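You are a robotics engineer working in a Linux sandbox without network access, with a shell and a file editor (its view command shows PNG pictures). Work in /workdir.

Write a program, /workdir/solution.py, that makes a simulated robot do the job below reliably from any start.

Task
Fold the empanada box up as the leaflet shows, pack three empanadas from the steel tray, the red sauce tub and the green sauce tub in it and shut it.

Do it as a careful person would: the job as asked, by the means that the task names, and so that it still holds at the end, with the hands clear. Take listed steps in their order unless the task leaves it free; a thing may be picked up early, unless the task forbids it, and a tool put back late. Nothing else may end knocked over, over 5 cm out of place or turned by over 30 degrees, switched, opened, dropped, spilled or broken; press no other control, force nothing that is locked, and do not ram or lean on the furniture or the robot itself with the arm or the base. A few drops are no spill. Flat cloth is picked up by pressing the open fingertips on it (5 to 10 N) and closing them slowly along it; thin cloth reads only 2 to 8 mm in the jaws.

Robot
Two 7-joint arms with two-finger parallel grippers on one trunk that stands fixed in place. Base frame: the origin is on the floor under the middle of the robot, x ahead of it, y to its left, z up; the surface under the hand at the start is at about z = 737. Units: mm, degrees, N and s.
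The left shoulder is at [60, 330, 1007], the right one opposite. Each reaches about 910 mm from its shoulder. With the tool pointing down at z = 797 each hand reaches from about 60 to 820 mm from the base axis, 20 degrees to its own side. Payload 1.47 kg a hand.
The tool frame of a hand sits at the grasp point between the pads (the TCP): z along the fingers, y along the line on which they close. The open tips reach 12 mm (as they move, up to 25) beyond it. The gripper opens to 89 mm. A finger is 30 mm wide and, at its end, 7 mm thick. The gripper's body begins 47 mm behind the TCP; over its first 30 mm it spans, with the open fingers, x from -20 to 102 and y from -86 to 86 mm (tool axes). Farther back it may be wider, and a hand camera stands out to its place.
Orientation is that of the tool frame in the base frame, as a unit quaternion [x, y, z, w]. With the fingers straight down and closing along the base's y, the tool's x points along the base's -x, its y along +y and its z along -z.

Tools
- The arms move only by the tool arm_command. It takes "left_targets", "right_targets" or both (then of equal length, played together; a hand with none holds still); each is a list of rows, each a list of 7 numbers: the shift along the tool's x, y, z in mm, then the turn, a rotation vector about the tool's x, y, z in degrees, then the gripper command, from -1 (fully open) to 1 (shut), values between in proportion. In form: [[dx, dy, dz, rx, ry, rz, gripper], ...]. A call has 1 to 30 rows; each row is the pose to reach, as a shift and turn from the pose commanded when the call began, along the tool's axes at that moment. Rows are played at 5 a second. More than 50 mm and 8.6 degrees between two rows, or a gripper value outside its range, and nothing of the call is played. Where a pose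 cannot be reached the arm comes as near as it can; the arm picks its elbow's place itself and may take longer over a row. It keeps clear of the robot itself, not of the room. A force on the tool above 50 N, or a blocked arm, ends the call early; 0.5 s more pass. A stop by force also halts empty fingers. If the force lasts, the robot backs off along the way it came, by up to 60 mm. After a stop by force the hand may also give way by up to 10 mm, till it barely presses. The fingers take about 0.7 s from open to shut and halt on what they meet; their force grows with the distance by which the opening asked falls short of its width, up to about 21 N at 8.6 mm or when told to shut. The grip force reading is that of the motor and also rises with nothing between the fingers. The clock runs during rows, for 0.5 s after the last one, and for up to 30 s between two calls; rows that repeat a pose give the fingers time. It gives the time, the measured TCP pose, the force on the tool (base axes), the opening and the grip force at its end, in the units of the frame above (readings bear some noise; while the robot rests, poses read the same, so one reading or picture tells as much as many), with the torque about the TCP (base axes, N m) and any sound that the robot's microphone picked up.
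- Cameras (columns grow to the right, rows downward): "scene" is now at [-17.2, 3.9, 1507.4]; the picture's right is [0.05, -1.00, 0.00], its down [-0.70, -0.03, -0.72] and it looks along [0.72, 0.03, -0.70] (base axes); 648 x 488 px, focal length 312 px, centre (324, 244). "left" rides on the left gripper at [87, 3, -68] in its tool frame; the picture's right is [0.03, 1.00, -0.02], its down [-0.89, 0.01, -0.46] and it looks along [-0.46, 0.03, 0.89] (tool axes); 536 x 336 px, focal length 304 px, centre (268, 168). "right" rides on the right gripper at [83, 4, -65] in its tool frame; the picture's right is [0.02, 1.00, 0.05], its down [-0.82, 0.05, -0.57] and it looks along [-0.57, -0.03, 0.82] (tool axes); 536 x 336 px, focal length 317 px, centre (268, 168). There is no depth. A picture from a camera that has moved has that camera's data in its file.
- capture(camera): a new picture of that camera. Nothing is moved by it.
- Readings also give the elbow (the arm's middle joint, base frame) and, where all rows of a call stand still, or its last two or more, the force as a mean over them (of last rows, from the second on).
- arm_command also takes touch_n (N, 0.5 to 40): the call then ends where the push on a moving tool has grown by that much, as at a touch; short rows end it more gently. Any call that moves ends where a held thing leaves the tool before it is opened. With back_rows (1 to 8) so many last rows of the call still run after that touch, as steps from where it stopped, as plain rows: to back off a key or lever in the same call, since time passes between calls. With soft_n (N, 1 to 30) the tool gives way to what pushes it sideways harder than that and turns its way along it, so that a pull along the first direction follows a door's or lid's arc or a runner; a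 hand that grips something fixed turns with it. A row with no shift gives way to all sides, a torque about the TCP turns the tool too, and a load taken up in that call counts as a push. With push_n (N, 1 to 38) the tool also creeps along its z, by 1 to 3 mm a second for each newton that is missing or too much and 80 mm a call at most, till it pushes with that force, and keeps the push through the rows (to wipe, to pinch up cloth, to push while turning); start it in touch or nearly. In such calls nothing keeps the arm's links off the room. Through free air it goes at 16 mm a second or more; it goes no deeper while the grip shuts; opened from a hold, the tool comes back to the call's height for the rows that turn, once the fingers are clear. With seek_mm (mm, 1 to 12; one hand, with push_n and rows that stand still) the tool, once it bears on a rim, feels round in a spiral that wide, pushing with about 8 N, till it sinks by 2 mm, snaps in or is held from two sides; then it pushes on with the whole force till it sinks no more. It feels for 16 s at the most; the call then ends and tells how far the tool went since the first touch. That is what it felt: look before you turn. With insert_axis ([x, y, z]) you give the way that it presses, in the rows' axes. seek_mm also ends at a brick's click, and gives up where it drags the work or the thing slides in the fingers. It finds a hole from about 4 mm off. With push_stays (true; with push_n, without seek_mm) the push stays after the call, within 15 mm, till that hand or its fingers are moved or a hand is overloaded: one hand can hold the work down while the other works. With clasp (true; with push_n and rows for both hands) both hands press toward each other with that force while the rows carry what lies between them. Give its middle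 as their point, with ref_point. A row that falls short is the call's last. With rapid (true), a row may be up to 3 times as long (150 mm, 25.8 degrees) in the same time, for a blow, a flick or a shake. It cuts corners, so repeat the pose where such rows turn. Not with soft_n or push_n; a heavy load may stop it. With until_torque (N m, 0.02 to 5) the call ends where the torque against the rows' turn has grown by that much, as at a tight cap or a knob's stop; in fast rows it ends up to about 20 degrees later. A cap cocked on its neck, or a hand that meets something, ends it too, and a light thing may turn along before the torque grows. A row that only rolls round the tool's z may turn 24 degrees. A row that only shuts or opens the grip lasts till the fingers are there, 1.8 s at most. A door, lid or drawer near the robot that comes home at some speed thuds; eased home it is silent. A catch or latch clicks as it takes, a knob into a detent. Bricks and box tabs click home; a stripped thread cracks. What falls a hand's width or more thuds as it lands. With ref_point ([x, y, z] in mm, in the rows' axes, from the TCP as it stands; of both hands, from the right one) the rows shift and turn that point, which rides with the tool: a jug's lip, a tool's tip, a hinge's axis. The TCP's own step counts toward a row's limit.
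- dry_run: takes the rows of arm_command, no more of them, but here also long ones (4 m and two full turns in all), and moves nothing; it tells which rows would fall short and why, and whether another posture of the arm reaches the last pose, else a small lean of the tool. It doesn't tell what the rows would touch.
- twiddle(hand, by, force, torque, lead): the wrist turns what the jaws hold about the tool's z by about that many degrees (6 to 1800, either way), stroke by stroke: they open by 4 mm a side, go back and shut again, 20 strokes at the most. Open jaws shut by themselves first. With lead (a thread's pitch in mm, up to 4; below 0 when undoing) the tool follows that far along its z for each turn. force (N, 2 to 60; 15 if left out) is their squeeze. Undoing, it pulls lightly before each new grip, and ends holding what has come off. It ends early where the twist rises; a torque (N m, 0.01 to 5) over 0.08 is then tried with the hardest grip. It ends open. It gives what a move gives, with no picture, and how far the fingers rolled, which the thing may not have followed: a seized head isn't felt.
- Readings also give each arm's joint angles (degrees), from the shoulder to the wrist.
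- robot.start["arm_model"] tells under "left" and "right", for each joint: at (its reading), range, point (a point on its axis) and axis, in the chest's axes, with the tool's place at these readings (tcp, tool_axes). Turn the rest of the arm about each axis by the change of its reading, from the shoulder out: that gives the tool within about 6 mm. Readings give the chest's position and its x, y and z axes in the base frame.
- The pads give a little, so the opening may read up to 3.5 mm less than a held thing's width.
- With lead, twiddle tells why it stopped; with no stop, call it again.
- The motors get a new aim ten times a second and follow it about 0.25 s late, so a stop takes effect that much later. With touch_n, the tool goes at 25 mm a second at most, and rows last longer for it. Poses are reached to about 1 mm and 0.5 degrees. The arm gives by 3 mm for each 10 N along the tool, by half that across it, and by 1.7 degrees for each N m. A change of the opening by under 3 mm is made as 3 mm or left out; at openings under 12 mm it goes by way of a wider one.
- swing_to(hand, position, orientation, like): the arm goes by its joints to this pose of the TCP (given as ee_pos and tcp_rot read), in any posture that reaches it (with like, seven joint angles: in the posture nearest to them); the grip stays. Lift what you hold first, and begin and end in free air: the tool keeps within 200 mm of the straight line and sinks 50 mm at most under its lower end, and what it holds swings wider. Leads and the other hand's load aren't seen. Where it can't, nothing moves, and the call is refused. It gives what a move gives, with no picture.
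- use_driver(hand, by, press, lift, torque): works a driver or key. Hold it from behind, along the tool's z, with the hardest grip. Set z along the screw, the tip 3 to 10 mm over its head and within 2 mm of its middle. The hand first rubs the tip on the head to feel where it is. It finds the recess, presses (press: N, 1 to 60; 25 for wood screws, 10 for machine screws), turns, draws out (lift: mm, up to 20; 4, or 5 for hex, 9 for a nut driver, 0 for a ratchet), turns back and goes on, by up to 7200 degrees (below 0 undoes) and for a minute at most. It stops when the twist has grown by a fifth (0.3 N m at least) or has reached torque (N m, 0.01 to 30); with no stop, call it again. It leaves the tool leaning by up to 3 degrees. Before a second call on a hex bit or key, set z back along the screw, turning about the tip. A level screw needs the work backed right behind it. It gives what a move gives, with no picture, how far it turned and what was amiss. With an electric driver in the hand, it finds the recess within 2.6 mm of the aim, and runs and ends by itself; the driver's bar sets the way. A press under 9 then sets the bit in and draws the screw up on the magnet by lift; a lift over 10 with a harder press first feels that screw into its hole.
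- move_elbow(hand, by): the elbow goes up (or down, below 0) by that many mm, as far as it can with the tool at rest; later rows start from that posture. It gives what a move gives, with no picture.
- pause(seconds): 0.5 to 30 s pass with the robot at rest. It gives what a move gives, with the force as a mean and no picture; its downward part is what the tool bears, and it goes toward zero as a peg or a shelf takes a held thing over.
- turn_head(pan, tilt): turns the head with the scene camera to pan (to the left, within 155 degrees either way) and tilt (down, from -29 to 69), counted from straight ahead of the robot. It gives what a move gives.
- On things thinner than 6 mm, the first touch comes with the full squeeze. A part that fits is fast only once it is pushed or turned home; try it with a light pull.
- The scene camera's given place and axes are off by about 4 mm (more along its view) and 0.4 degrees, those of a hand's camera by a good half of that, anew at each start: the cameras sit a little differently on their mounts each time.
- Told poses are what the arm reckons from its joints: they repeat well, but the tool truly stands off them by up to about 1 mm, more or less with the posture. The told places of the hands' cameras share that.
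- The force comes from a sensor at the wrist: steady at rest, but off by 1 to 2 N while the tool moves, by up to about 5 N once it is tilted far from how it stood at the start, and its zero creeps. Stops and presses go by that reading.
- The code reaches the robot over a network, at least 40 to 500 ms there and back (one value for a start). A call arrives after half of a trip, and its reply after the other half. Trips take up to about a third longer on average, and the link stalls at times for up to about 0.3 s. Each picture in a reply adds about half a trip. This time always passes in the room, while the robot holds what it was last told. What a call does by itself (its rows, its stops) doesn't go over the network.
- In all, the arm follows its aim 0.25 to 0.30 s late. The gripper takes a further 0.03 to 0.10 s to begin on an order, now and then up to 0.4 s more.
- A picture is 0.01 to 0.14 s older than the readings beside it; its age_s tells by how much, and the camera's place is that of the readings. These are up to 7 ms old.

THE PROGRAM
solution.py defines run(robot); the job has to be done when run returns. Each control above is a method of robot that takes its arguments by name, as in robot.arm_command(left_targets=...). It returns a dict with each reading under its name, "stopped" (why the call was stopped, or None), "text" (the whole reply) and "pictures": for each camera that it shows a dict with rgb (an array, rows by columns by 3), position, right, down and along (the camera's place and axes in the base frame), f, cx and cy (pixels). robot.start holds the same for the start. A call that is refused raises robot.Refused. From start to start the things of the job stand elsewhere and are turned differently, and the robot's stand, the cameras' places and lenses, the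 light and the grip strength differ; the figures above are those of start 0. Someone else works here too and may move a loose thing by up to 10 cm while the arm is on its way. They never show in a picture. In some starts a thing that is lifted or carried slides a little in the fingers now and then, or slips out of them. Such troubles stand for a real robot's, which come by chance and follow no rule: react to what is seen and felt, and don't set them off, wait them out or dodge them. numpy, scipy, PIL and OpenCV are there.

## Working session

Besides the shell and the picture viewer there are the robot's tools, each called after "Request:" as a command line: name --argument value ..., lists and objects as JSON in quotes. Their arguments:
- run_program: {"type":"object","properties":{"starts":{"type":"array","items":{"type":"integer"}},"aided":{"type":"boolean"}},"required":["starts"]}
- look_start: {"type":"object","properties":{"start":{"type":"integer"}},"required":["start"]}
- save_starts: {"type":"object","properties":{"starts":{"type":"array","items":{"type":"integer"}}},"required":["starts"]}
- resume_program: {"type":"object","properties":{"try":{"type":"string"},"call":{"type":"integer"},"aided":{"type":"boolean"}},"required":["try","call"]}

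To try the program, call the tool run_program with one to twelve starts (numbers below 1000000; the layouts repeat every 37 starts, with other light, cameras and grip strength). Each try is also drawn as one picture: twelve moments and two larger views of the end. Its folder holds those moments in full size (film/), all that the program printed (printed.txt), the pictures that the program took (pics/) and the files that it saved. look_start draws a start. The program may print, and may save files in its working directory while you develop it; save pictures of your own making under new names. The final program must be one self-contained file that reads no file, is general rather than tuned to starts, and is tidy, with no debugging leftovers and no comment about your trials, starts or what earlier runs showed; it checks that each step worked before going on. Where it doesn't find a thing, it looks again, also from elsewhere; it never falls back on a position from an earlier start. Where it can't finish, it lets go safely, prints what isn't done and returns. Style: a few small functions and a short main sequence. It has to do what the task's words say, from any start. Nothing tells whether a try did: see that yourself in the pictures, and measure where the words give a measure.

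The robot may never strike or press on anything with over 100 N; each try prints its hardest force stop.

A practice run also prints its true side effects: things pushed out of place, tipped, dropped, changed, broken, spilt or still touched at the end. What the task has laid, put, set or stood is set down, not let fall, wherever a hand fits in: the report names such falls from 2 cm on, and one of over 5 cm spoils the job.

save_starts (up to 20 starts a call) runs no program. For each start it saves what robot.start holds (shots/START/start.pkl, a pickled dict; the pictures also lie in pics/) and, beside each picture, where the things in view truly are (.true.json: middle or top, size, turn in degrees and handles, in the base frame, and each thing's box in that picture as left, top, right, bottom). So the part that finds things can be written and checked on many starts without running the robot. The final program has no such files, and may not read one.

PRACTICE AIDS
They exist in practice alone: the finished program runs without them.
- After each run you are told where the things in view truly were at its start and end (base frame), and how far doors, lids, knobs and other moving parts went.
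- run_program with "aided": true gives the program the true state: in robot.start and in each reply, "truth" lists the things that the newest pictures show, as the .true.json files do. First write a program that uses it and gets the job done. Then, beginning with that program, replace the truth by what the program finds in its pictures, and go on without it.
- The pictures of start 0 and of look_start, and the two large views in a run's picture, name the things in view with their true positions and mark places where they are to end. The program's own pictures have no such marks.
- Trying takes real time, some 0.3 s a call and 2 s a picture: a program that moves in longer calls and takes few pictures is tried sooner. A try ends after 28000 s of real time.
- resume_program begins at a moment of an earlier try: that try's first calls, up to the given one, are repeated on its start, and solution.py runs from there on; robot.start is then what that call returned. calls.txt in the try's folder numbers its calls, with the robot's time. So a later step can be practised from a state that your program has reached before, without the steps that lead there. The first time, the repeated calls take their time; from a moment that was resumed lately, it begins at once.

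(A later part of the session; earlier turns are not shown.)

```bash
cd /workdir && cat src/e_pack.py src/f_main.py
```

```text
# ---------------------------------------------------------------- packing

def food_under(rig, hand, spot, height):
    """The empanadas and tubs that the hand's camera sees from above a spot."""
    with suppress(Failed):
        hand.hover(spot, height)
    view, white = rig.view(hand.side), rig.white[hand.side]
    return [*find_empanadas(view, spot, white), *find_tubs(view, spot, white)]


def is_inside(box, item):
    return (abs(box.local(item.origin)[:2]) < vec(box.W, box.D) / 2 - 15).all()


def food_in_box(rig, hand, box):
    return [item for item in food_under(rig, hand, box.world(vec(20, 15, CARD)), 328) if is_inside(box, item)]


def finger_room(item, others, box, tray):
    """The free way beyond an item's two gripping faces, toward its -y and its +y."""
    rims = [other.rim() for other in others if not is_among(other, [item])] + [border(box.panels()['base'][2])]
    if item.kind == 'empanada':
        rims.append(border(tray.world(0.8 * TRAY_CORNERS)))
    x, y, _ = item.local(np.vstack(rims)).T
    return [max((way * y)[(abs(x) < 19) & (way * y > 0)].min(initial=80) - item.width / 2, 0) for way in (-1, 1)]


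def choose(rig, hand, box, tray, kind):
    """The item of a kind outside the box that is easiest to grip, and its neighbours."""
    middle = tray.origin * vec(1, 1, 0) + (box.origin[2] + 4) * Z
    for offset in ((0, 0), (0, 150), (130, 0), (-130, 0), (0, -150)):
        items = [item for item in food_under(rig, hand, middle + vec(*offset, 0), 350) if not is_inside(box, item)]
        wanted = [item for item in items if item.kind == kind]
        if wanted:
            return max(wanted, key=lambda item: sum(finger_room(item, items, box, tray))), items
    raise Failed(f'no {kind} was found')


def look_closely(rig, hand, rough, others):
    """The item and its neighbours as they lie now."""
    close = food_under(rig, hand, rough.origin, 220)
    for item in close:
        if item.kind == rough.kind and is_among(item, [rough]):
            return item, close + [other for other in others if not is_among(other, close)]
    raise Failed(f'the {rough.kind} is no longer where it was seen')


def berth(box, item, packed):
    """Where an item is to lie: empanadas along the sides and the back, tubs in the room between them."""
    w, d, r = box.W / 2, box.D / 2, item.width / 2
    if item.kind == 'empanada':
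        x, y = w - 16 - r, 17 + item.length / 2 - d
        spots = [Frame(box.world(p), box.yaw + yaw) for p, yaw in
                 ((vec(x, y, CARD), 90), (vec(-x, y, CARD), -90), (vec(0, d - 11 - r, CARD), 180))]
        return max(spots, key=lambda spot: min([60] + [distance(spot, other) for other in packed]))
    spots = box.world([(x, y, CARD) for x in np.linspace(r + 30 - w, w - r - 30, 25)
                       for y in np.linspace(r + 18 - d, d - r - 7, 35)])
    free = np.min([[-cv2.pointPolygonTest(other.rim()[:, :2].astype(np.float32), spot[:2], True) - r + 3
                    for spot in spots] for other in packed], 0)
    if item.kind != FOOD[-1]:
        apart = np.linalg.norm(spots[:, None] - spots, axis=2) - 2 * r
        free = np.minimum(free, np.minimum(apart, free).max(1))
    return Frame(spots[free.argmax()], box.yaw + 90)


def best_grip(hand, item, others, goal, box, tray):
    """The tool's axes in the item's frame and the fingers' room; a tub's frame is turned to suit."""
    ways = []
    for item.yaw in [item.yaw] if item.kind == 'empanada' else range(0, 360, 15):
        room = finger_room(item, others, box, tray)
        for R in (upright(X), upright(-X)):
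            roll = max(abs(hand.wrist_roll(*frame.pose(0, R)[:2])) for frame in (item, goal))
            ways.append((min(*room, 25) - roll / 20, item.yaw, R, room))
    _, item.yaw, R, room = max(ways, key=lambda way: way[0])
    return R, room


def surround(hand, item, R, room):
    """Lowers the open jaws round an item; an empanada is first eased away from its neighbour."""
    tight = 1 if room[1] < room[0] else -1

    def jaws(near, far, z):
        """Pads this far beyond the item's tight and roomy faces, tips this high."""
        return item.pose(vec(0, tight * (near - far) / 2, z), R, item.width + near + far)

    way, draw = [jaws(6, 6, 40), jaws(6, 6, 15)], 0
    if item.kind == 'empanada':
        draw = max(min(18 - min(room), max(room) - 19), 0)
        first = np.clip((min(room) - 7) / 2, 0, 4)
        second = max(min(first, min(room) - 8), -draw / 2)
        easing = [(-3 - draw, 13), (second, 13), (second, 8), (-1 - draw, 7)] if min(room) < 18 else []
        way = [jaws(near, draw + 4, z) for near, z in ((first, 40), (first, 16), *easing, (3.5 - draw, 7))]
    hand.travel(way[0], item.origin[2] + 100)
    for p, axes, gap in way[1:]:
        if hand.move((p, axes, gap), step=2.5, touch_n=3 if gap == hand.gap else 6):
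            raise Failed(f'a finger did not get down beside the {item.kind}')
    if item.kind == 'empanada':
        hand.touch_down(12, 2.5)
        hand.shift(2 * Z)
    item.origin = item.world(-tight * draw * Y)


def squeeze(hand, item):
    """Closes the jaws a little more each time, until they hold the item gently."""
    for gap in item.width - np.arange(4, 13, 1.4):
        hand.shift(0, gap + 4.5)
        hand.move((hand.p, hand.R, gap), (hand.p, hand.R, gap))
        if hand.read('grip_force') > 2.5 and hand.opening() > gap + 1:
            hand.holds = item.kind
            return
    raise Failed(f'the {item.kind} was not between the fingers')


def set_down(hand, box, waypoint):
    """Carries the item over the walls and lowers it; lets go only if it got all the way down."""
    p, R, gap = waypoint
    above = p + (box.H + 8) * Z
    hand.travel((above, R, gap), above[2])
    for _ in range(2):
        hand.touch_down(hand.p[2] - p[2] + 8, 2)
        if hand.p[2] < p[2] + 14:
            hand.release(6, 60)
            return True
        hand.shift(6 * Z)
    return False


def bring_over(hand, item, others, goal, box, tray):
    """Lays an item in its berth; an empanada rim first, so that the knuckles lean away from the wall."""
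    R, room = best_grip(hand, item, others, goal, box, tray)
    surround(hand, item, R, room)
    squeeze(hand, item)
    grip = item.local(hand.p), R, hand.gap, 0 * Z
    hand.shift(35 * Z, step=9)
    if not set_down(hand, box, goal.pitched(-15 * (item.kind == 'empanada'), item.width / 2).pose(*grip)):
        set_down(hand, box, item.pose(*grip))
        raise Failed(f'the {item.kind} did not get down into the box')


def pack(rig, box, tray):
    """Brings over what the box still lacks; what has slipped into it is picked up and laid properly."""
    hand = rig.left if rig.right.stretch(box.origin) > max(700, rig.left.stretch(tray.origin) + 70) else rig.right
    filled = []
    for _ in range(3 * len(FOOD) + 1):
        survey(rig, hand, box, 15, 330)
        inside = food_in_box(rig, hand, box)
        packed = [item for item in inside if is_among(item, [Frame(box.world(p), 0) for p in filled])]
        stray = [item for item in inside if item not in packed]
        lacking = [kind for kind in FOOD if [item.kind for item in packed].count(kind) < FOOD.count(kind)]
        if not lacking:
            return
        with rig.attempt():
            rough, others = (stray[0], inside) if stray else choose(rig, hand, box, tray, lacking[0])
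            item, others = look_closely(rig, hand, rough, others)
            goal = berth(box, item, packed)
            bring_over(hand, item, others, goal, box, tray)
            filled.append(box.local(goal.origin))
    raise Failed(f'the box still lacks: {", ".join(sorted(set(lacking)))}')


# ---------------------------------------------------------------- shutting

def block_front(right, box):
    """Sets the shut fingers before the front wall, so that the box cannot slide."""
    stop = box.pose(vec(0, -box.D / 2 - 2, box.H - 12), upright(X, 55, -Y), 0, tip(0, 0, -7))
    right.travel((stop[0] - 25 * box.axes[:, 1], *stop[1:]), box.origin[2] + 130)
    right.move(stop, step=8)


def shut_lid(rig, box):
    """The left hand stands the back wall up and lowers the lid; the right hand tucks the flap in."""
    (left, right), lid, flap = rig.hands, box.D - 6, box.H - 6

    def cup(height, inset):
        """One finger holds the lid's edge at this height over the walls, the other bends the flap."""
        angle = np.degrees(np.arccos(height / lid))
        edge = on_lid(box, angle, lid)
        down = np.sqrt(max((flap - 14) ** 2 - (edge[1] + box.D / 2 - inset) ** 2, 0))
        return span(box, vec(0, inset - box.D / 2, max(edge[2] - down, box.H + 11)), on_lid(box, angle, lid - 28))

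    for hand in rig.hands:
        hand.park()
    block_front(right, box)
    left.travel(behind(box, 19, box.H + lid + 30), box.origin[2] + 300)
    stand_back_up(left, box, box.H + lid)
    left.move(*[straddle(box, angle) for angle in range(30, 73, 3)])
    right.shift(-50 * box.axes[:, 1])
    right.travel(cup(flap + 35, -22), box.origin[2] + box.H + 130)
    right.move(*[cup(*at) for at in ((flap + 12, -14), (flap + 12, -8), (flap + 12, 2), (flap + 12, 16), (flap, 15),
                                     (flap - 15, 11), (15, 6), (10, -15), (-1, -15))], step=5, turn=4)
    right.dwell()
    right.shift(50 * Z, step=8)
    left.release(0)
    left.park()


def shut(rig, box):
    """Shuts the lid until it stays down and hides the food."""
    for _ in range(3):
        with rig.attempt():
            shut_lid(rig, box)
            box.angle.update(back=88.0, lid=92.0, flap=88.0)
        survey(rig, rig.right, box, -40, 330, ('lid',))
        if 84 < box.angle['lid'] < 104 and not food_in_box(rig, rig.right, box):
            return
    raise Failed('the lid did not stay down')


# ---------------------------------------------------------------- the job

def run(robot):
    rig, undone = Rig(robot), 'folded, packed or shut'
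    try:
        box, scene = measure_blank(rig)
        table = find_table_edge(scene, box)
        tray = look_for_tray(rig, scene, box, table)
        bring_to_edge(rig, box, table, tray)
        fold_walls(rig, box)
        fold_lid(rig, box, table, tray)
        undone = 'packed or shut'
        pack(rig, box, tray)
        undone = 'shut'
        shut(rig, box)
    except Failed as trouble:
        print(f'The box is not {undone}: {trouble}.')
    rig.let_go()
```

```bash
cd /workdir && cat src/d_fold.py
```

```text
# ---------------------------------------------------------------- moving and holding the box

def drag_flat(rig, box, table, *goals):
    """Slides the flat blank through the goal frames under one fingertip of each hand."""
    def ease(hand, spot):
        """The finger has to stay over the table and within reach."""
        points = [frame.world(spot) for frame in (box, *goals)]
        return min(min(table.local(p)[0] - 30, 720 - hand.stretch(p), 40) for p in points) - abs(spot[0]) / 10

    for hand, y, away in ((rig.left, box.D + box.H, Y), (rig.right, -box.D / 2 - box.H / 2, -Y)):
        spot = max((vec(x, y, 12) for x in range(-75, 76, 15)), key=lambda spot: ease(hand, spot))
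        hand.travel(box.pose(spot, upright(-away, 20, away), 0, tip(0, -HALF_FINGER)), box.origin[2] + 90)
        hand.touch_down(20)
    places = [np.r_[box.origin, box.yaw]] * 4
    for goal in goals:
        way = np.r_[goal.origin, goal.yaw] - places[-1]
        count = 2 + int(max(np.linalg.norm(way[:3]) / 6, abs(way[3]) / 1.2))
        places += list(places[-1] + np.linspace(0, way, count)[1:])
    rig.slide(*[[Frame(place[:3], place[3]).pose(box.local(hand.p), box.axes.T @ hand.R, 0, 0 * Z) for place in places]
                for hand in rig.hands], 7)
    box.origin, box.yaw = goals[-1].origin.copy(), goals[-1].yaw
    for hand in rig.hands:
        hand.shift(8 * Z, step=4)


def clear_of_tray(table, tray, box, ahead):
    """How far along the table's edge the box must stay, if it reaches this far ahead of its middle."""
    rim = table.local(border(tray.world(TRAY_CORNERS)))
    return rim[rim[:, 0] < box.W + 2 * box.H + 20, 1].max(initial=-300) + ahead + 20


def bring_to_edge(rig, box, table, tray):
    """Lays the blank along the table's edge, so that a finger can get under its near side."""
    def spare_reach(y):
        """The left wrist must keep off its shoulder, the right one near enough to its own."""
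        left, right = table.world([(box.H - 20, y + 220, 210), (box.H - 20 + box.W / 2, y - box.D / 2, 285)])
        return min(np.linalg.norm(left - SHOULDER['left']) - 280, 705 - np.linalg.norm(right - SHOULDER['right']))

    along = max(clear_of_tray(table, tray, box, box.D / 2 + 2 * box.H + 7), max(range(120, 400, 10), key=spare_reach))
    room = table.world(vec(0, along - 60, 0))[0] - PLATFORM
    overhang = np.clip(room - 30, 14, 22)
    goal = Frame(table.world(vec(box.W / 2 + box.H - overhang, along, 0)), table.yaw)
    for _ in range(5):
        x, y, _ = table.local(box.origin)
        hook = -table.local(box.world(vec(-box.W / 2 - box.H, 30 - box.D / 2, 0)))[0]
        if abs(hook - overhang) < 6 and abs(box.yaw - table.yaw) < 3.5 and -15 < y - along < 30:
            return
        by_way_of = (Frame(table.world(vec(x, along, 0)), box.yaw) if y < along - 15
                     else Frame(goal.world((y - along) * Y), goal.yaw))
        with rig.attempt():
            drag_flat(rig, box, table, by_way_of, goal)
        survey(rig, rig.right, box, -40)
    raise Failed("the blank did not come to the table's edge")


def pin(hand, box):
    """Holds the blank down by its base with the shut fingers."""
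    hand.travel(box.pose(vec(10, box.D / 2 - 40, 12), upright(X, 15, Y)), box.origin[2] + 100)
    hand.touch_down(20)
    hand.press(30)
    for _ in range(4):
        force = hand.read('wrist_force')
        if np.linalg.norm(force[:2]) < 4 and force[2] > 22:
            break
        hand.press(30, 0.55 * force * vec(1, 1, 0))


def side_hold(box, side, end=1):
    """Where and how a hand grips a side wall from the back (end 1) or from the front (end -1)."""
    return vec(side * box.W / 2, 30 * end, box.H - 27), upright(-end * Y, 45, end * Y)


def front_hold(box):
    """Where and how the right hand grips the rolled front wall."""
    return vec(0, 2.5 - box.D / 2, box.H - 22), upright(X)


def hold(hand, box, wall, grip, thickest=4):
    if hand.holds != wall:
        if hand.holds:
            hand.release()
        hand.travel(box.pose(*grip, 46, tip()), box.origin[2] + 115)
        hand.pinch(wall, thickest)


def hold_side(hand, box, side):
    hold(hand, box, f'{SIDES[side]} side', side_hold(box, side, 1 if hand.side == 'left' else -1))


def hold_front(right, box):
    hold(right, box, 'front wall', front_hold(box), 8.5)


def tip_back(left, box, side, start, end):
    """Tips the blank, held by a side wall, about the lid's crease."""
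    hold_side(left, box, side)
    left.move(*[box.pitched(-angle, box.D / 2 + box.H).pose(*side_hold(box, side))
                for angle in np.linspace(start, end, 11)])


def best_place(rig, box, table, tray, wrists):
    """The place on the table, near to the right arm, where the left wrist reaches these points of the box frame."""
    def merit(frame):
        points = frame.world([(0, box.D / 2 + 130, 290), *wrists])
        left = np.linalg.norm(points - SHOULDER['left'], axis=1)
        right = np.linalg.norm(frame.world((0, -box.D / 2 - 240, 200)) - SHOULDER['right'])
        spare = min(*(left - 290), *(655 - left), *(points[:, 0] - 170), right - 280,
                    700 - rig.right.stretch(frame.world(-box.D / 2 * Y)), 25)
        return spare - (rig.right.stretch(frame.origin) + abs(frame.yaw - table.yaw)) / 10

    nearest = max(clear_of_tray(table, tray, box, box.D / 2 + 25), table.local(vec(450, 70, 0))[1])
    return max((Frame(table.world(vec(x + (box.W + box.D * abs(sind(turn))) / 2, nearest + y, 0)), table.yaw + turn)
                for x in (14, 34, 54, 74) for y in range(0, 300, 15) for turn in range(-12, 19, 6)), key=merit)


def carry(rig, box, table, tray, *wrists):
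    """Takes the box by its front wall to the best place for the next steps."""
    goal = best_place(rig, box, table, tray, wrists)
    for _ in range(4):
        if distance(box, goal) < 8 and abs(box.yaw - goal.yaw) < 3:
            return
        with rig.attempt():
            hold_front(rig.right, box)
            rig.right.move(*[frame.pitched(angle, -box.D / 2).pose(*front_hold(box))
                             for frame, angle in ((box, 8), (goal, 8), (goal, 0))], step=8, turn=2)
            box.origin, box.yaw = goal.origin.copy(), goal.yaw
        survey(rig, rig.left, box, 200, 460)
    raise Failed('the box could not be moved within reach')


# ---------------------------------------------------------------- the leaflet's steps

def fold_near_side(rig, box, overbend):
    """The left hand pins the base; one pad of the right hand lifts the overhanging side and lays it over."""
    right, R, gap = rig.right, rot(X, 20) @ upright(Y, 14.5, -X), 87
    rig.left.park()
    pin(rig.left, box)
    survey(rig, right, box, -90)

    def pad(angle, off=0):
        along, inward = rot(Y, angle) @ -X, rot(Y, angle) @ Z
        p = along * (box.H - 3) + 12 * (R[:, 2] if R[:, 2] @ inward < 0 else -along)
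        return box.pose(vec(-box.W / 2, 30 - box.D / 2, 0) + p + off, R, gap, tip(gap, 0, -gap / 2))

    start = max(box.angle['near side'] - 30, 0)
    right.travel(pad(start, vec(-10, 0, 25)), box.origin[2] + 120)
    right.shift(-25 * Z, step=8)
    right.move(pad(start), step=3)
    right.move(*[pad(angle) for angle in np.r_[start:40:3, np.linspace(max(start, 40), overbend, 15)]])
    right.dwell()
    right.move(*[pad(angle) for angle in np.linspace(overbend, 55, 12)])
    right.shift(80 * Z)
    rig.left.shift(30 * Z, step=10)


def roll_panel(hand, frame, crease, axis, spot, R, start, overbend):
    """Pinches a panel at a spot, rolls it about its crease, waits for the crease to set and lets go."""
    def holding(angle, gap=0.0):
        return frame.pose(crease + rot(axis, angle) @ spot, rot(axis, angle) @ R, gap, tip())

    hand.move(holding(start, hand.gap), step=15)
    hand.pinch('panel')
    hand.move(*[holding(angle) for angle in np.linspace(start, overbend, 30)])
    hand.dwell()
    hand.move(*[holding(angle) for angle in np.linspace(overbend, 0.62 * overbend, 12)])
    hand.release()


def approach(hand, frame, crease, axis, spot, R, start, height, gap=56):
    """Brings the open jaws in line with a panel, just short of it."""
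    turn = rot(axis, start)
    hand.travel(frame.pose(crease + turn @ (spot - 60 * R[:, 2]), turn @ R, gap), height)


def fold_far_side(rig, box, overbend):
    """With the blank tipped up, the right hand takes the far side by its front ear and rolls it over."""
    hinge = (box.pitched(-21, box.D / 2 + box.H), vec(box.W / 2, 0, 1), -Y,
             vec(box.H - 16, -box.D / 2 - 25, 0), upright(X, 90, -Y), box.angle['far side'])
    approach(rig.right, *hinge, box.origin[2] + 190)
    tip_back(rig.left, box, -1, 0, 21)
    roll_panel(rig.right, *hinge, overbend + 4)
    tip_back(rig.left, box, -1, 21, 0)


def fold_ear(rig, box, overbend, side, end):
    """One finger sweeps the ear inward while the other backs the side wall."""
    if end < 0:
        hold_side(rig.left, box, side)
    else:
        hold_front(rig.right, box)
    hand, corner = rig.right if end < 0 else rig.left, vec(side * box.W / 2, end * (box.D / 2 - CARD), 28)

    def finger(angle, wide=0):
        inward = 44 * sind(angle) + 1 - wide
        gap = max(inward + 2, 13)
        return box.pose(corner + vec(-side * inward, end * 44 * cosd(angle), 0), upright(-end * Y, 35, end * Y), gap,
                        tip(gap, HALF_FINGER, side * end * gap / 2))

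    hand.travel(finger(-45, 35), box.origin[2] + 130)
    hand.move(*[finger(angle) for angle in np.linspace(45, overbend, 14)], step=9)
    hand.dwell()
    hand.move(*[finger(angle) for angle in np.linspace(overbend, 60, 8)])
    hand.shift(70 * Z, step=20)


def raise_front(rig, box):
    """Gets the back of a finger under the front wall, stands it up and tips its inner part over the ears."""
    right, H, r = rig.right, box.H, 2 * box.H - 12

    def pusher(y, z, lean=25, gap=H - 6):
        return box.pose(vec(0, y - box.D / 2, z), upright(X, lean, -Y), gap, tip(gap, 0, -gap / 2 - 7))

    right.travel(pusher(-2 * H - 15, 56, 45, 0), box.origin[2] + 160)
    tip_back(rig.left, box, 1, 0, 15)
    right.move(pusher(-2 * H + 24, 56, 45, 0), step=10)
    tip_back(rig.left, box, 1, 15, 0)
    way = [pusher(-r * cosd(a), r * sind(a), np.interp(a, (50, 90), (45, 25)), np.interp(a, (50, 90), (0, H - 6)))
           for a in range(42, 91, 6)]
    right.move(*way, *[pusher(3 + (H - 9) * cosd(a), H + 2 + (H - 18) * sind(a)) for a in range(90, -1, -15)], step=8)


def roll_front(rig, box, _):
    """Rolls the front wall over the ears and pinches its foot home."""
    right, H = rig.right, box.H

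    def closer(angle, off=0):
        """One pad backs the front wall, the other draws the inner wall in."""
        r, lean = H - np.interp(angle, (0, 60), (15, 10)), np.interp(angle, (0, 60), (25, 0))
        gap = (5 + r * cosd(angle)) / cosd(lean)
        return box.pose(vec(0, 4 + r * cosd(angle) - box.D / 2, H + 3 - r * sind(angle)) + off,
                        upright(X, lean, -Y), gap, tip(gap, 0, -gap / 2))

    def foot(gap, lean=0):
        return box.pose(vec(0, -1 - box.D / 2, 7), upright(X, lean, -Y), gap, tip(gap, 0, max(gap, 7) / 2))

    if box.angle['front'] < 30:
        raise_front(rig, box)
    else:
        hold_side(rig.left, box, 1)
        right.travel(closer(0, vec(0, -50, 20)), box.origin[2] + 150)
    right.move(*[closer(angle) for angle in range(10, 61, 10)], foot(24), foot(14), step=8)
    for lean in (5, 7, 9, 9):
        right.move(foot(0), foot(0), foot(0), foot(0, lean), foot(0), turn=2)
        right.dwell()
        if right.opening() < 7.5:
            break
    right.pinch('front wall', 8.5)
    right.release()


def seat_tabs(rig, box):
    """Presses on the rolled wall until both tabs have clicked into their slots."""
    left, right = rig.hands
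    for x, force in ((0, 10), (-50, 18), (50, 18), (0, 30), (-50, 30), (50, 30)):
        with rig.attempt():
            hold_side(left, box, 1)
            right.travel(box.pose(vec(x, 3.5 - box.D / 2, box.H + 16), upright(X, 15, -X)), box.origin[2] + 110)
            right.touch_down(22)
            right.press(force)
            right.shift(40 * Z, step=10)
        if rig.clicks >= 2:
            box.angle.update({name: 90.0 for name, angle in box.angle.items() if angle > 45})
            return left.release()
        survey(rig, right, box, -70)
    raise Failed('the tabs did not click home')


def on_lid(box, angle, far):
    """A point of the lid's middle line, with the back wall upright and the lid bent by the angle."""
    return vec(0, box.D / 2 + 1, box.H + 3) + rot(X, angle) @ Z * far


def span(box, front, back):
    """The waypoint that puts the two fingertips on two points of the box's middle plane."""
    line = back - front
    return box.pose((front + back) / 2, upright(X, heading(line[1:]), -Y), np.linalg.norm(line))


def straddle(box, angle, off=0.0):
    """One finger on the back wall, the other on the lid."""
    low = np.interp(angle, (36, 90), (14, 24))
    far = np.sqrt(80 ** 2 - (low * sind(angle)) ** 2) - low * cosd(angle)
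    return span(box, on_lid(box, angle, far) + off * Y, on_lid(box, 0, -low) + off * Y)


def behind(box, angle, far):
    """The backs of the shut fingers on an arc round the back wall's crease."""
    return box.pose(box.D / 2 * Y + rot(X, angle) @ Y * far, upright(X, 45, Y), 0, tip(0, 0, 7))


def stand_back_up(left, box, length):
    """Lifts the lid from behind and pushes the back wall upright."""
    left.move(*[behind(box, angle, length - np.interp(angle, (45, 80), (18, 50))) for angle in range(19, 85, 5)],
              straddle(box, 28, 45), straddle(box, 28), step=11)


def lean_away(right, box):
    """Opens the hold on the front wall and leans out of the lid's way; the outer finger keeps the box from sliding."""
    right.holds = None
    right.move(*[box.pose(vec(0, -1 - box.D / 2, box.H - 22), upright(X, lean, -Y), gap, tip(gap, 0, gap / 2))
                 for lean, gap in ((0, 7), (0, 16), (15, 24), (30, 28), (44, 28))], step=3, turn=4)


def raise_back(rig, box, _):
    """Tips the box to get a finger under the lid, then creases back wall and lid; an uncreased lid sinks back."""
    (left, right), length = rig.hands, box.D + 2 * box.H - 13
    tipped = [box.pitched(angle, -box.D / 2).pose(*front_hold(box)) for angle in np.linspace(0, 25, 11)]
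    bend = [straddle(box, angle) for angle in range(30, 67, 3)]
    left.park()
    left.travel(behind(box, 17, length + 40), box.origin[2] + 150)
    hold_front(right, box)
    right.move(*tipped)
    left.move(behind(box, 19, length - 18), step=10)
    right.move(*tipped[::-1])
    stand_back_up(left, box, length)
    lean_away(right, box)
    left.move(*bend)
    left.dwell()
    left.move(*bend[::-1], straddle(box, 30, 130), step=7)


def lid_frame(box):
    """Origin on the lid's crease, y along the lid, z out of its inner face."""
    return Frame(box.panels()['lid'][1], box.yaw, box.angle['back'] + box.angle['lid'])


def fold_wing(rig, box, overbend, side):
    """Takes a wing by its front end and rolls it over onto the lid."""
    hinge = (lid_frame(box), vec(side * (box.W / 2 - 4), box.D - 47, 0), -side * Y, side * 47 * X,
             rot(Z, 7 * side) @ upright(X, 90, Y), box.angle[f'{SIDES[side]} wing'])
    hold_front(rig.right, box)
    rig.left.park()
    approach(rig.left, *hinge, box.origin[2] + 340)
    roll_panel(rig.left, *hinge, overbend + 5)


def fold_flap(rig, box, overbend):
    """Takes the flap by its edge and folds it in; it must stay springy, to hold the lid shut."""
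    hinge = lid_frame(box), vec(25, box.D - 7, 0), X, (box.H - 30) * Y, upright(X, 90, Y), box.angle['flap']
    hold_side(rig.right, box, -1)
    rig.left.park()
    approach(rig.left, *hinge, box.origin[2] + 340, 76)
    roll_panel(rig.left, *hinge, overbend + 3)


def fold(rig, box, name, aim, action, *args):
    """Bends a crease past its aim, so that it springs back to it, and looks whether it has."""
    overbend = aim / SET
    for slack in (6, 8, 10, 15):
        with rig.attempt():
            action(rig, box, overbend, *args)
            box.angle = box.bent(name, aim)
        if name in ('back', 'flap') or 'wing' in name:
            survey(rig, rig.left, box, 200, 460, dict.fromkeys(('back', 'lid', name, 'flap')))
        elif 'back' in name:
            survey(rig, rig.left, box, 60, 340, [name])
        else:
            survey(rig, rig.right, box, -70, 310, [name])
        if box.angle[name] > aim - slack:
            return
        if box.angle[name] > 0.8 * aim:
            overbend = min(overbend * aim / box.angle[name], 160)
    raise Failed(f'the {name} did not stay folded')


def fold_walls(rig, box):
    fold(rig, box, 'near side', 90, fold_near_side)
    fold(rig, box, 'far side', 85, fold_far_side)
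    for side in (-1, 1):
        fold(rig, box, f'{SIDES[side]} front ear', 87, fold_ear, side, -1)
    fold(rig, box, 'front', 88, roll_front)
    seat_tabs(rig, box)


def fold_lid(rig, box, table, tray):
    behind_ears = [(side * (box.W / 2 + 65), box.D / 2 + 190, 250) for side in SIDES]
    carry(rig, box, table, tray, *behind_ears, (0, 1.5 * box.D + 2 * box.H + 190, 300))
    for side in (-1, 1):
        fold(rig, box, f'{SIDES[side]} back ear', 90, fold_ear, side, 1)
    fold(rig, box, 'back', 38, raise_back)
    over_wings = lid_frame(box).world([(side * box.W / 2, 470, 0) for side in SIDES])
    carry(rig, box, table, tray, *box.local(over_wings))
    for side in (1, -1):
        fold(rig, box, f'{SIDES[side]} wing', 92, fold_wing, side)
    fold(rig, box, 'flap', 55, fold_flap)
    carry(rig, box, table, tray, (0, 1.5 * box.D + box.H + 200, 300))
    rig.let_go()
```

```bash
cd /workdir && cat src/b_sight.py
```

```text
# ---------------------------------------------------------------- pictures

class View:
    """A picture, its camera, and balls that cover the arms as they stood when it was taken."""

    def __init__(self, picture, name, error, readings):
        self.name, self.error, self.rgb = name, error, picture['rgb'].astype(np.float32)
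        self.lab = cv2.GaussianBlur(cv2.cvtColor(self.rgb / 255, cv2.COLOR_RGB2Lab), (0, 0), 0.7)
        self.told = np.array(picture['position']), np.column_stack([picture[k] for k in ('right', 'down', 'along')])
        self.f, self.centre = picture['f'], vec(picture['cx'], picture['cy'])
        self.arms = np.vstack([arm_balls(readings[side], side, side != name) for side in SHOULDER])

    def camera(self):
        """Place and axes, corrected for the way the camera sits on its mount."""
        place, axes = self.told
        return place + axes @ self.error[:3], axes @ Rotation.from_rotvec(self.error[3:], degrees=True).as_matrix()

    def project(self, points):
        place, axes = self.camera()
        seen = (points - place) @ axes
        return self.centre + self.f * seen[..., :2] / np.maximum(seen[..., 2:], 1)

    def locate(self, pixels, z):
        """The points at height z that these pixels show."""
        place, axes = self.camera()
        rays = np.insert((pixels - self.centre) / self.f, 2, 1, axis=-1) @ axes.T
        return place + rays * (z - place[2]) / rays[..., 2:]

    def shows(self, points):
        """Which points are in the picture and not behind an arm."""
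        place = self.camera()[0]
        rays, balls = points - place, self.arms[:, :3] - place
        share = np.clip(rays @ balls.T / (rays ** 2).sum(1)[:, None], 0, 1)
        clear = np.linalg.norm(share[..., None] * rays[:, None] - balls, axis=2) > self.arms[:, 3]
        return clear.all(1) & (abs(self.project(points) - self.centre) < self.centre - 4).all(1)


def arm_balls(reply, side, whole):
    """Rows of centre and radius that cover the fingers of an arm, or all of it."""
    p, R = np.array(reply[side + '_ee_pos']), Rotation.from_quat(reply[side + '_tcp_rot']).as_matrix()
    gap, elbow = reply[side + '_finger_gap'], reply[side + '_elbow']
    links = [(np.r_[p + R @ (tip(gap, x, y * (gap / 2 + 4)) - 5 * Z), 11],
              np.r_[p + R @ (tip(gap, x, y * (gap / 2 + 12)) - 55 * Z), 22]) for x in (-9, 9) for y in (-1, 1)]
    if whole:
        body, wrist = p - 90 * R[:, 2], p - 300 * R[:, 2]
        links += [(np.r_[body - 50 * R[:, 1], 48], np.r_[body + 50 * R[:, 1], 48]),
                  (np.r_[body, 30], np.r_[p + R @ vec(90, 0, -70), 35]), (np.r_[body, 55], np.r_[wrist, 70]),
                  (np.r_[wrist, 95], np.r_[elbow, 95]), (np.r_[elbow, 90], np.r_[SHOULDER[side], 90])]
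    return np.vstack([np.linspace(*link, 7) for link in links])


def pick(image, pixels):
    """The picture's values at a grid of places."""
    return cv2.remap(image, (pixels - 0.5).astype(np.float32), None, cv2.INTER_LINEAR, borderMode=cv2.BORDER_REPLICATE)


# ---------------------------------------------------------------- the box as the cameras see it

class Box(Frame):
    """The box's frame, its width W, depth D and height H, and the angles of its creases."""

    def __init__(self, origin, yaw, scale=1.0):
        super().__init__(origin, yaw)
        self.W, self.D, self.H = scale * vec(212, 190, 54)
        self.angle = {name: 0.0 for name, *_ in self.cut()}

    def cut(self):
        """Each panel: its name, its parent, its crease on the parent (middle, turn), corners and free edges."""
        w, d, e, H = self.W / 2, self.D / 2, self.D / 2 - CARD, self.H
        lid, low = self.D - 7, H - 6

        def plain(half, length, taper=0):
            return [(-half, 0), (half, 0), (half - taper, length), (taper - half, length)]

        def ear(way, length):
            return [(way * x, y) for x, y in ((1, 0), (H - 1, 0), (H - 1, length - 20), (H - 12, length), (1, length))]

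        panels = [('front', 'base', (0, -d), 180, plain(w, H + 1.5), ()),
                  ('top', 'front', (0, H + 1.5), 0, plain(w - 2, 5), ()),
                  ('inner', 'top', (0, 5), 0, plain(w - 2, H - 1.4, 4), (1, 2, 3)),
                  ('back', 'base', (0, d), 0, plain(w, H), ()),
                  ('lid', 'back', (0, H), 0, plain(w - 4, lid), ()),
                  ('flap', 'lid', (0, lid), 0, plain(w - 8.5, low, 10), (1, 2, 3))]
        wing = ((4, 0), (lid - 3, 0), (lid - 22, low), (0.32 * lid, low), (0.17 * lid, 0.75 * low),
                (0.06 * lid, 0.38 * low))
        for s, name in SIDES.items():
            panels += [(f'{name} side', 'base', (s * w, 0), -90 * s, plain(e, H), (2,)),
                       (f'{name} front ear', f'{name} side', (s * e, 0), -90 * s, ear(-s, 0.57 * w), (1, 2, 3)),
                       (f'{name} back ear', f'{name} side', (-s * e, 0), 90 * s, ear(s, min(H + 6, 60)), (1, 2, 3)),
                       (f'{name} wing', 'lid', (s * (w - 4), 0), -90 * s, [(-s * x, y) for x, y in wing], (1, 2, 3, 4))]
        return panels

    def panels(self):
        """Each panel's axes, origin, corners and free edges, in the base frame."""
        base = vec((-1, -1, 0), (1, -1, 0), (1, 1, 0), (-1, 1, 0)) * vec(self.W, self.D, 0) / 2
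        placed = {'base': (self.axes, self.world(CARD / 2 * Z), self.world(base + CARD / 2 * Z), ())}
        for name, parent, at, turn, corners, free in self.cut():
            axes, origin = placed[parent][:2]
            axes, origin = axes @ rot(Z, turn) @ rot(X, self.angle[name]), origin + axes[:, :2] @ at
            placed[name] = axes, origin, origin + np.array(corners) @ axes[:, :2].T, free
        return placed

    def bent(self, name, angle):
        """The angles of all creases once this one is bent."""
        return {**self.angle, name: angle, **{other: share * angle for other, share in LINKED.get(name, {}).items()}}

    def nudge(self, name, by):
        if name in self.angle:
            self.angle[name] += by
        elif name in ('x', 'y', 'z'):
            self.origin['xyz'.index(name)] += by
        else:
            setattr(self, name, getattr(self, name) + by)


class Edges:
    """Marks along those creases and cut edges of the box that a picture shows."""

    def __init__(self, box, view):
        self.view, panels, eye = view, box.panels(), view.camera()[0]
        marks, first = [], 0
        for name, (axes, origin, corners, free) in panels.items():
            lift = axes[:, 2] * np.sign((eye - origin) @ axes[:, 2]) * CARD / 2
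            flat = abs(box.angle.get(name, 0)) < 35
            hidden = name == 'base' or flat and name in ('top', 'inner')
            for k in free if hidden else (0, *free):
                j = (k + 1) % len(corners)
                count = max(1, int(np.linalg.norm(corners[j] - corners[k]) / 10))
                marks += [(first, first + k, first + j, (n + 0.5) / count, lift, k == 0 and flat) for n in range(count)]
            first += len(corners)
        self.crease, self.start, self.end, self.share, self.lift, self.groove = map(np.array, zip(*marks))
        points = self.points(panels)
        self.seen = view.shows(points) & self.distinct(panels)
        for axes, origin, corners, _ in panels.values():
            rays = points - eye
            share = (origin - eye) @ axes[:, 2] / (rays @ axes[:, 2] + 1e-9)
            turns = np.cross(np.roll(corners, -1, 0) - corners, (eye + share[:, None] * rays)[:, None] - corners)
            inside = abs(np.sign(turns @ axes[:, 2]).sum(1)) == len(corners)
            self.seen &= ~(inside & (share > 0) & ((1 - share) * np.linalg.norm(rays, axis=1) > 3))

    def points(self, panels, ahead=0.0):
        start, end = np.vstack([panel[2] for panel in panels.values()])[[self.start, self.end]]
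        return start + (self.share + ahead)[:, None] * (end - start) + self.lift

    def distinct(self, panels):
        """Leaves out the cut edges of a panel seen edge-on, which cannot be told from its crease."""
        corners = np.vstack([panel[2] for panel in panels.values()])
        start, end = self.view.project(corners[[self.crease, self.crease + 1]])
        at, line = self.view.project(self.points(panels)) - start, end - start
        share = np.clip((at * line).sum(1) / ((line ** 2).sum(1) + 1e-9), 0, 1)
        return (self.start == self.crease) | (np.linalg.norm(at - share[:, None] * line, axis=1) > 6)

    def search(self, panels, reach):
        """Looks for an edge up to reach mm from each mark: its pixel, the pixels per mm across it, and its worth."""
        view, points = self.view, self.points(panels)
        at = view.project(points)
        along = view.project(self.points(panels, 0.01)) - at
        along /= np.linalg.norm(along, axis=1, keepdims=True) + 1e-9
        scale = view.f / np.linalg.norm(points - view.camera()[0], axis=1, keepdims=True)
        across, spread = along[:, ::-1] * (1, -1), np.linspace(-1, 1, 41)
        grid = at[:, None] + ((reach * scale + 1) * spread)[..., None] * across[:, None]

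        def profile(aside):
            return np.mean([pick(view.lab, grid + (aside * across + k * scale * along)[:, None])
                            for k in (-4, -2, 0, 2, 4)], 0)

        step = np.linalg.norm((profile(1) - profile(-1)) * (1, 2, 2), axis=2)
        groove = (profile(1 + 3 * scale) + profile(-1 - 3 * scale) - 2 * profile(0))[..., 0]
        strength = np.where(self.groove[:, None], 2 * groove, step)
        peak = (strength >= np.roll(strength, 1, 1)) & (strength >= np.roll(strength, -1, 1)) & (abs(spread) < 1)
        clear = np.maximum(strength - 2, 0) * peak
        best = np.argmax(clear / (clear + 6) * np.exp(-spread ** 2), 1)
        rows = np.arange(len(at))
        return grid[rows, best], across / (0.5 + scale), np.minimum(clear[rows, best] / 4, 1) * self.seen


def fit(box, views, leeway, reaches=(12, 8, 5, 3, 2, 2), mounts=()):
    """Moves the model onto the edges in the pictures; returns the share of marks that found one.

    leeway names the box's values that may change, with their doubt; mounts lists camera errors to solve for too.
    """
    doubt = np.r_[list(leeway.values()), [3, 3, 3, 0.3, 0.3, 0.3] * len(mounts)]
    total = np.zeros(len(doubt))

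    def change(by):
        for name, amount in zip(leeway, by * doubt):
            box.nudge(name, amount)
        for error, amount in zip(mounts, (by * doubt)[len(leeway):].reshape(-1, 6)):
            error += amount

    for reach in reaches:
        edges = [Edges(box, view) for view in views]
        found, across, worth = map(np.concatenate, zip(*[e.search(box.panels(), reach) for e in edges]))

        def misfit(by):
            change(by)
            panels = box.panels()
            at = np.vstack([e.view.project(e.points(panels)) for e in edges])
            change(-by)
            return ((at - found) * across).sum(1)

        step = np.zeros(len(doubt))
        miss = misfit(step)
        slopes = np.column_stack([(misfit(by) - miss) / 0.01 for by in 0.01 * np.eye(len(doubt))])
        for tolerance in np.linspace(1, 0.25, 6) * reach:
            weighted = slopes.T * 0.3 * worth / (1 + ((miss + slopes @ step) / tolerance) ** 2)
            step = -np.linalg.solve(weighted @ slopes + np.eye(len(doubt)), weighted @ miss + total)
        change(step)
        total += step
    return (worth * (abs(miss) < 1.5)).sum() / max(1, sum(e.seen.sum() for e in edges))


def swing(box, views, name):
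    """Sets a crease to the angle at which the pictures show most of the box's edges."""
    def score(angles):
        box.angle = angles
        return sum((e.search(box.panels(), 3)[2] - 0.6 * e.seen).sum() for e in [Edges(box, view) for view in views])

    sweep = {'back': (0, 60, 1), 'lid': (0, 100, 2)}.get(name, (-40, 121, 4))
    box.angle = max([box.angle] + [box.bent(name, float(angle)) for angle in range(*sweep)], key=score)
```

```bash
cd /workdir && cat src/c_find.py; cat dev/mk.sh; cat dev/full.py; cat dev/brief.sh; cat dev/res.py; cat dev/ed.py
```

```text
# ---------------------------------------------------------------- finding things by their colour

class Map:
    """A picture redrawn from straight above: columns along the base's x, rows along its y."""

    def __init__(self, view, middle, reach, step, white=1.0):
        self.corner, self.step = middle - vec(reach, reach, 0), step
        cells = np.stack(np.meshgrid(*[np.arange(2 * reach // step)] * 2), -1)
        self.points = self.world(cells)
        pixels = view.project(self.points)
        self.valid = (abs(pixels - view.centre) < view.centre - 1).all(-1)
        red, green, blue = cv2.split((pick(cv2.GaussianBlur(view.rgb, (0, 0), 0.7), pixels) + 8) / white)
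        self.light = green * self.valid
        self.yellow, self.red = np.log((red + green) / 2 / blue) * self.valid, np.log(red / green) * self.valid

    def world(self, cells):
        return self.corner + np.insert(np.asarray(cells, float), 2, 0, axis=-1) * self.step

    def cover(self, polygons):
        mask = np.zeros(self.light.shape, np.uint8)
        for corners in polygons:
            cv2.fillPoly(mask, [np.round((corners - self.corner)[:, :2] / self.step).astype(np.int32)], 1)
        return mask

    def matches(self, evidence, polygons, near, shift=650, turn=90):
        """Frames near a given one, best first, in which the polygons and not their surroundings cover the evidence."""
        size = int(np.linalg.norm(np.vstack(polygons), axis=1).max() / self.step) + 6
        yaws, scores = near.yaw + np.arange(-turn, turn, 3.0), []
        for yaw in yaws:
            inside = np.zeros((2 * size + 1,) * 2, np.float32)
            for corners in polygons:
                cv2.fillPoly(inside, [np.round(corners @ rot(Z, yaw)[:2].T / self.step + size).astype(np.int32)], 1)
            around = grow(inside, 20 // self.step) - inside
            scores.append(cv2.filter2D(evidence, -1, inside / inside.sum() - around / around.sum()))
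        scores = np.array(scores) * (np.linalg.norm(self.points - near.origin, axis=2) < shift)
        while scores.max() > 0.35:
            k, row, column = np.unravel_index(scores.argmax(), scores.shape)
            yield Frame(self.points[row, column], yaws[k])
            scores *= np.linalg.norm(self.points - self.points[row, column], axis=2) > 150


def grow(mask, radius):
    return cv2.dilate(mask, cv2.getStructuringElement(cv2.MORPH_ELLIPSE, (2 * radius + 1,) * 2))


def outline(box):
    return [panel[2] for panel in box.panels().values()]


def find_card(view, box, *leeway):
    """Rough places where something shaped as the box is now shows grey on the yellow wood."""
    plan = Map(view, vec(500, 250, box.origin[2]), 650, 5)
    usual = np.median(plan.light[100:-100, 100:-100])
    bright = plan.light > 0.7 * usual
    grey, wood = np.percentile(plan.yellow[70:-70, 70:-70][bright[70:-70, 70:-70]], (15, 80))
    evidence = np.clip(2 * (wood - plan.yellow) / (wood - grey) - 0.5, 0, 1) * bright
    shape = [box.local(view.locate(view.project(panel), box.origin[2])) for panel in outline(box)]
    return plan.matches(evidence, shape, box, *leeway)


def find_blank(view):
    """The flat blank, or None."""
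    for frame in find_card(view, Box((500, 250, TABLE), 0)):
        boxes = [Box(frame.origin, frame.yaw, scale) for scale in (0.94, 1, 1.06)]
        scores = [fit(box, [view], dict(PLACE, **SIZE), (30, 25, 20, 15, 10, 6, 4)) for box in boxes]
        if max(scores) > 0.6:
            return boxes[np.argmax(scores)]
    return None


def card_colour(view, box):
    """What white looks like to a camera; taken in the shade, where the picture is not burnt out."""
    plan = Map(view, box.origin, 100, 4)
    points = plan.points.reshape(-1, 3)
    colours = pick(view.rgb, view.project(points[view.shows(points)])[None])[0]
    return np.median(colours[colours.sum(1) <= np.percentile(colours.sum(1), 15)], 0) + 8


def find_table_edge(view, box):
    """A frame on the near edge of the table top, with x pointing onto the table."""
    x, y = np.meshgrid(np.arange(150, 520), np.arange(-250, 500, 6))
    tries = []
    for yaw in np.arange(-25, 25, 0.2):
        points = np.stack([x - y * sind(yaw), y * cosd(yaw), np.full(x.shape, box.origin[2])], -1)
        light = pick(view.lab[..., 0], view.project(points))
        rise = np.sqrt(np.maximum(light[:, 6:] - light[:, :-6] - 2, 0))
        score = (rise * light[:, 6:] ** 2).mean(0) * (x[0, 3:-3] > PLATFORM + 15)
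        tries.append((score.max(), x[0, 3 + score.argmax()], yaw))
    _, x, yaw = max(tries)
    return Frame((x, 0, box.origin[2]), yaw)


def find_tray(view, box, table, white):
    """The tray's frame, with x along it: the patch on the table that is neither wood nor box."""
    plan = Map(view, table.world(vec(230, -100, 8)), 480, 3, white)
    depth = table.local(plan.points)[..., 0]
    clear = (depth > 0) & (depth < 520) & (plan.cover(outline(box)) == 0)
    wood = np.percentile(plan.yellow[clear & plan.valid], 70)
    other = np.clip(3 * abs(plan.yellow / wood - 1) - 1, 0, 1) * clear
    return next(plan.matches(other, [TRAY_CORNERS * 0.92], table), None)


class Item(Frame):
    """An empanada, with y toward its crimped rim, or a tub; the origin is under its middle."""

    def __init__(self, kind, origin, yaw, length, width):
        super().__init__(origin, yaw)
        self.kind, self.length, self.width = kind, length, width

    def rim(self):
        turn = np.arange(0, 360, 10)
        x, y = cosd(turn), sind(turn)
        if self.kind == 'empanada':
            y = np.where(y > 0, 1.8, 0.2) * y - 0.8
        return self.world(np.column_stack([x * self.length / 2, y * self.width / 2, 0 * x]))


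def is_among(item, others):
    return any(distance(item, other) < 25 for other in others)


def blobs(plan, mask, core):
    """Outlines of the mask's patches, parted where they touch; core is their least half width."""
    seeds = cv2.distanceTransform(mask.astype(np.uint8), cv2.DIST_L2, 5) * plan.step > core
    labels = cv2.distanceTransformWithLabels((~seeds).astype(np.uint8), cv2.DIST_L2, 5)[1]
    for label in np.unique(labels[seeds]):
        patch = (mask & (labels == label)).astype(np.uint8)
        yield max(cv2.findContours(patch, cv2.RETR_EXTERNAL, cv2.CHAIN_APPROX_NONE)[0], key=len)[:, 0]


def half_moons(plan, mask):
    for cells in blobs(plan, mask, 15):
        m = cv2.moments(cells)
        frame = Frame(plan.world((m['m10'] / m['m00'], m['m01'] / m['m00'])) - 8 * Z,
                      heading((m['mu20'] - m['mu02'], 2 * m['mu11'])) / 2)
        rim = frame.local(plan.world(cells) - 8 * Z)
        (length, width, _), middle = np.ptp(rim, axis=0), (rim.min(0) + rim.max(0)) / 2
        flipped = rim[abs(rim[:, 0] - middle[0]) > 0.43 * length, 1].mean() > 0
        if 75 < length < 130 and 40 < width < 75 and m['m00'] > 0.65 * length * width:
            origin = frame.world(middle + (1.3 if flipped else -1.3) * Y)
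            yield Item('empanada', origin, frame.yaw + 180 * flipped, length, width - 1.3)


def find_empanadas(view, floor, white):
    """Half moons that are more golden than the wood; how golden depends on the light."""
    plan, found = Map(view, floor + 8 * Z, 330, 1, white), []
    golden = (plan.yellow + plan.red) * (plan.red > 0) * (plan.red < 0.7)
    wood = np.percentile(golden[plan.valid], 75)
    for level in (0.42, 0.55, 0.32, 0.7, 0.22):
        found += [item for item in half_moons(plan, golden > level)
                  if not is_among(item, found) and np.median(golden[plan.cover([item.rim()]) > 0]) > wood + 0.18]
    return found


def find_tubs(view, floor, white):
    """Tubs show from above as a disc of colour in a white ring."""
    plan = Map(view, floor + TUB_HEIGHT * Z, 330, 1, white)
    for kind, mask in (('red tub', plan.red > 0.5), ('green tub', (plan.red < -0.12) & (plan.yellow > 0.2))):
        for cells in blobs(plan, mask, 10):
            cell, radius = cv2.minEnclosingCircle(cells)
            ring = (cell + 1.22 * (cells - cell))[None]
            pale = (abs(pick(plan.red, ring)) < 0.2) & (pick(plan.light, ring) > 0.4)
            if radius < 22 and cv2.contourArea(cells) > 2.3 * radius ** 2 and pale.mean() > 0.7:
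                size = (2 * radius + 1) / 0.68
                yield Item(kind, plan.world(cell) - TUB_HEIGHT * Z, 0, size, size)


# ---------------------------------------------------------------- looking

def look_for_blank(rig):
    """The blank and the head camera's picture of it."""
    for hand in rig.hands:
        hand.park()
    for pan, tilt in ((14, 52), (30, 48), (-5, 56)):
        rig.ask('turn_head', pan=pan, tilt=tilt)
        view = rig.view('scene')
        box = find_blank(view)
        if box:
            return box, view
    raise Failed('the blank was not found')


def measure_blank(rig):
    """Measures the blank from several sides, which also shows how the cameras sit on their mounts."""
    for _ in range(3):
        box, scene = look_for_blank(rig)
        views = [scene]
        for hand, spots in ((rig.right, ((-60, 340, 0), (-100, 230, -50), (-100, 230, 50))),
                            (rig.left, ((130, 360, 0), (60, 300, -70), (0, 260, 70)))):
            for y, distance, turn in spots:
                with suppress(Failed):
                    hand.hover(box.world(y * Y), distance, turn)
                views.append(rig.view(hand.side))
            rig.right.park()
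        corner = tip(0, -HALF_FINGER)
        rig.left.travel(box.pose(vec(0, box.D, 30), upright(-Y, 20, Y), 0, corner), TABLE + 120)
        rig.left.touch_down(55)
        box.origin = scene.locate(scene.project(box.origin), (rig.left.p + rig.left.R @ corner)[2] - CARD)
        fit(box, [scene], dict(PLACE, **SIZE))
        if fit(box, views, dict(PLACE, **SIZE), mounts=list(rig.error.values())) > 0.85:
            rig.white = {view.name: card_colour(view, box) for view in (scene, views[1], views[4])}
            return box, scene
        for error in rig.error.values():
            error[:] = 0
    raise Failed('the pictures of the blank did not agree')


def look_for_tray(rig, view, box, table):
    for pan in (-15, -30, 0, None):
        tray = find_tray(view, box, table, rig.white['scene'])
        if tray:
            return tray
        if pan is not None:
            pan_before, tilt = rig.left.reply['head pan, tilt']
            rig.ask('turn_head', pan=pan, tilt=tilt)
            view = rig.view('scene')
            rig.ask('turn_head', pan=pan_before, tilt=tilt)
    raise Failed('the tray was not found')


def refit(box, views, creases):
    """Fits the box's place and angles to the pictures; the named creases may stand at any angle."""
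    def leeway():
        return dict(PLACE, **{name: 6 if name in creases else 3 for name, angle in box.angle.items()
                              if angle and name not in LINKED['front']})

    fit(box, views, PLACE, (25, 18, 12, 8, 5))
    for name in creases:
        swing(box, views, name)
        fit(box, views, leeway(), (8, 5, 3))
    return fit(box, views, leeway())


def survey(rig, hand, box, y=0.0, distance=310, creases=()):
    """Looks at the box from above its point at y; if it has moved, clears the view and searches for it."""
    expected = deepcopy(box)
    for turn in (0, 0, 40):
        with suppress(Failed):
            hand.hover(box.world(vec(20, y, 0)), distance, turn)
        if refit(box, [rig.view(hand.side), rig.view('scene')], creases) > 0.62:
            return
        rig.let_go()
        frame = next(find_card(rig.view('scene'), expected, 150, 45), expected)
        box.origin, box.yaw, box.angle = frame.origin.copy(), frame.yaw, dict(expected.angle)
    raise Failed('the box was not found again')


#!/bin/bash
# build an experiment: sources + debug + stdin
cd /workdir; cat src/[a-y]_*.py dev/dbg.py dev/exp.py - > solution.py; python3 -m py_compile solution.py; python3 dev/names.py
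_bte=bring_to_edge
def bring_to_edge(rig,box,table,tray):
    rig.robot.ref=box
    log('box %.1f %.1f %.1f z%.1f'%(box.W,box.D,box.H,box.origin[2]),'table',table.origin[0],round(table.yaw,1),'tray',fm(tray.origin),tray.yaw)
    WORLD.update(table=(table.origin,table.yaw),tray=(tray.origin,tray.yaw))
    _bte(rig,box,table,tray)
def main(robot,rig): _run(robot); robot.look('end')
#!/bin/bash
/workdir/dev/last.sh $1 | grep -v 'survey q0.[89].*)$' | grep -v '^box ' | sed -e 's/ err([^)]*)//' -e 's/.*runs\///' -e 's/ \(fw\|iw\|lbe\|ls\|rs\|rbe\|wt\|rfe\|lfe\)=\(8[5-9]\|9[0-6]\)//g' -e 's/; the commanded.*//' | grep -v 'fe=9[0-9]/8[0-9]$' | cut -c1-${2:-170}
# usage: res.py RUN CALL < body ; builds solution.py that restores the state of that survey
import sys,pickle,subprocess,numpy as np,textwrap,re
exec(open('/workdir/dev/off.py').read())
run,call=sys.argv[1],int(sys.argv[2]); S=[]
with open(f'/workdir/runs/{run}/surveys.pkl','rb') as f:
    while True:
        try: S.append(pickle.load(f))
        except EOFError: break
s=[x for x in S if x['n']<=call][-1]; s.pop('truth'); s.pop('args')
code=f'''
def main(robot,rig):
    s=pickle.loads({pickle.dumps(s)!r})
    box=Box((0,0,0),0); box.__dict__.update(s['after']); rig.error.update(s['error']); rig.white=s['white']; robot.ref=box; robot.n=robot.__dict__.get('n',0)+{call}
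    for h,(a,b,c,d) in zip(rig.hands,s['holds']): h.holds,h.gap,h.lens,h.squint=a,b,c,d
    left,right=rig.hands; WORLD.update(s.get('world',{{}})); table,tray=[Frame(*WORLD[k]) if k in WORLD else None for k in('table','tray')]
'''+textwrap.indent(sys.stdin.read(),'    ')
subprocess.run('/workdir/dev/mk.sh',input=code,text=True)
import glob
def rep(a,b):
    hits=[f for f in glob.glob('/workdir/src/*.py') if a in open(f).read()]
    assert len(hits)==1,(hits,a)
    s=open(hits[0]).read(); assert s.count(a)==1,(s.count(a),a)
    open(hits[0],'w').write(s.replace(a,b))
def func(name,new):
    """replace a top-level def or a method"""
    import re
    for f in glob.glob('/workdir/src/*.py'):
        s=open(f).read(); m=re.search(r'^( *)def %s\('%name,s,re.M)
        if m:
            ind=len(m[1]); e=re.search(r'\n\n* {0,%d}\S'%ind,s[m.start():])
            end=m.start()+e.start() if e else len(s.rstrip('\n'))
            open(f,'w').write(s[:m.start()]+new.strip('\n')+s[end:]); return
    raise KeyError(name)
```

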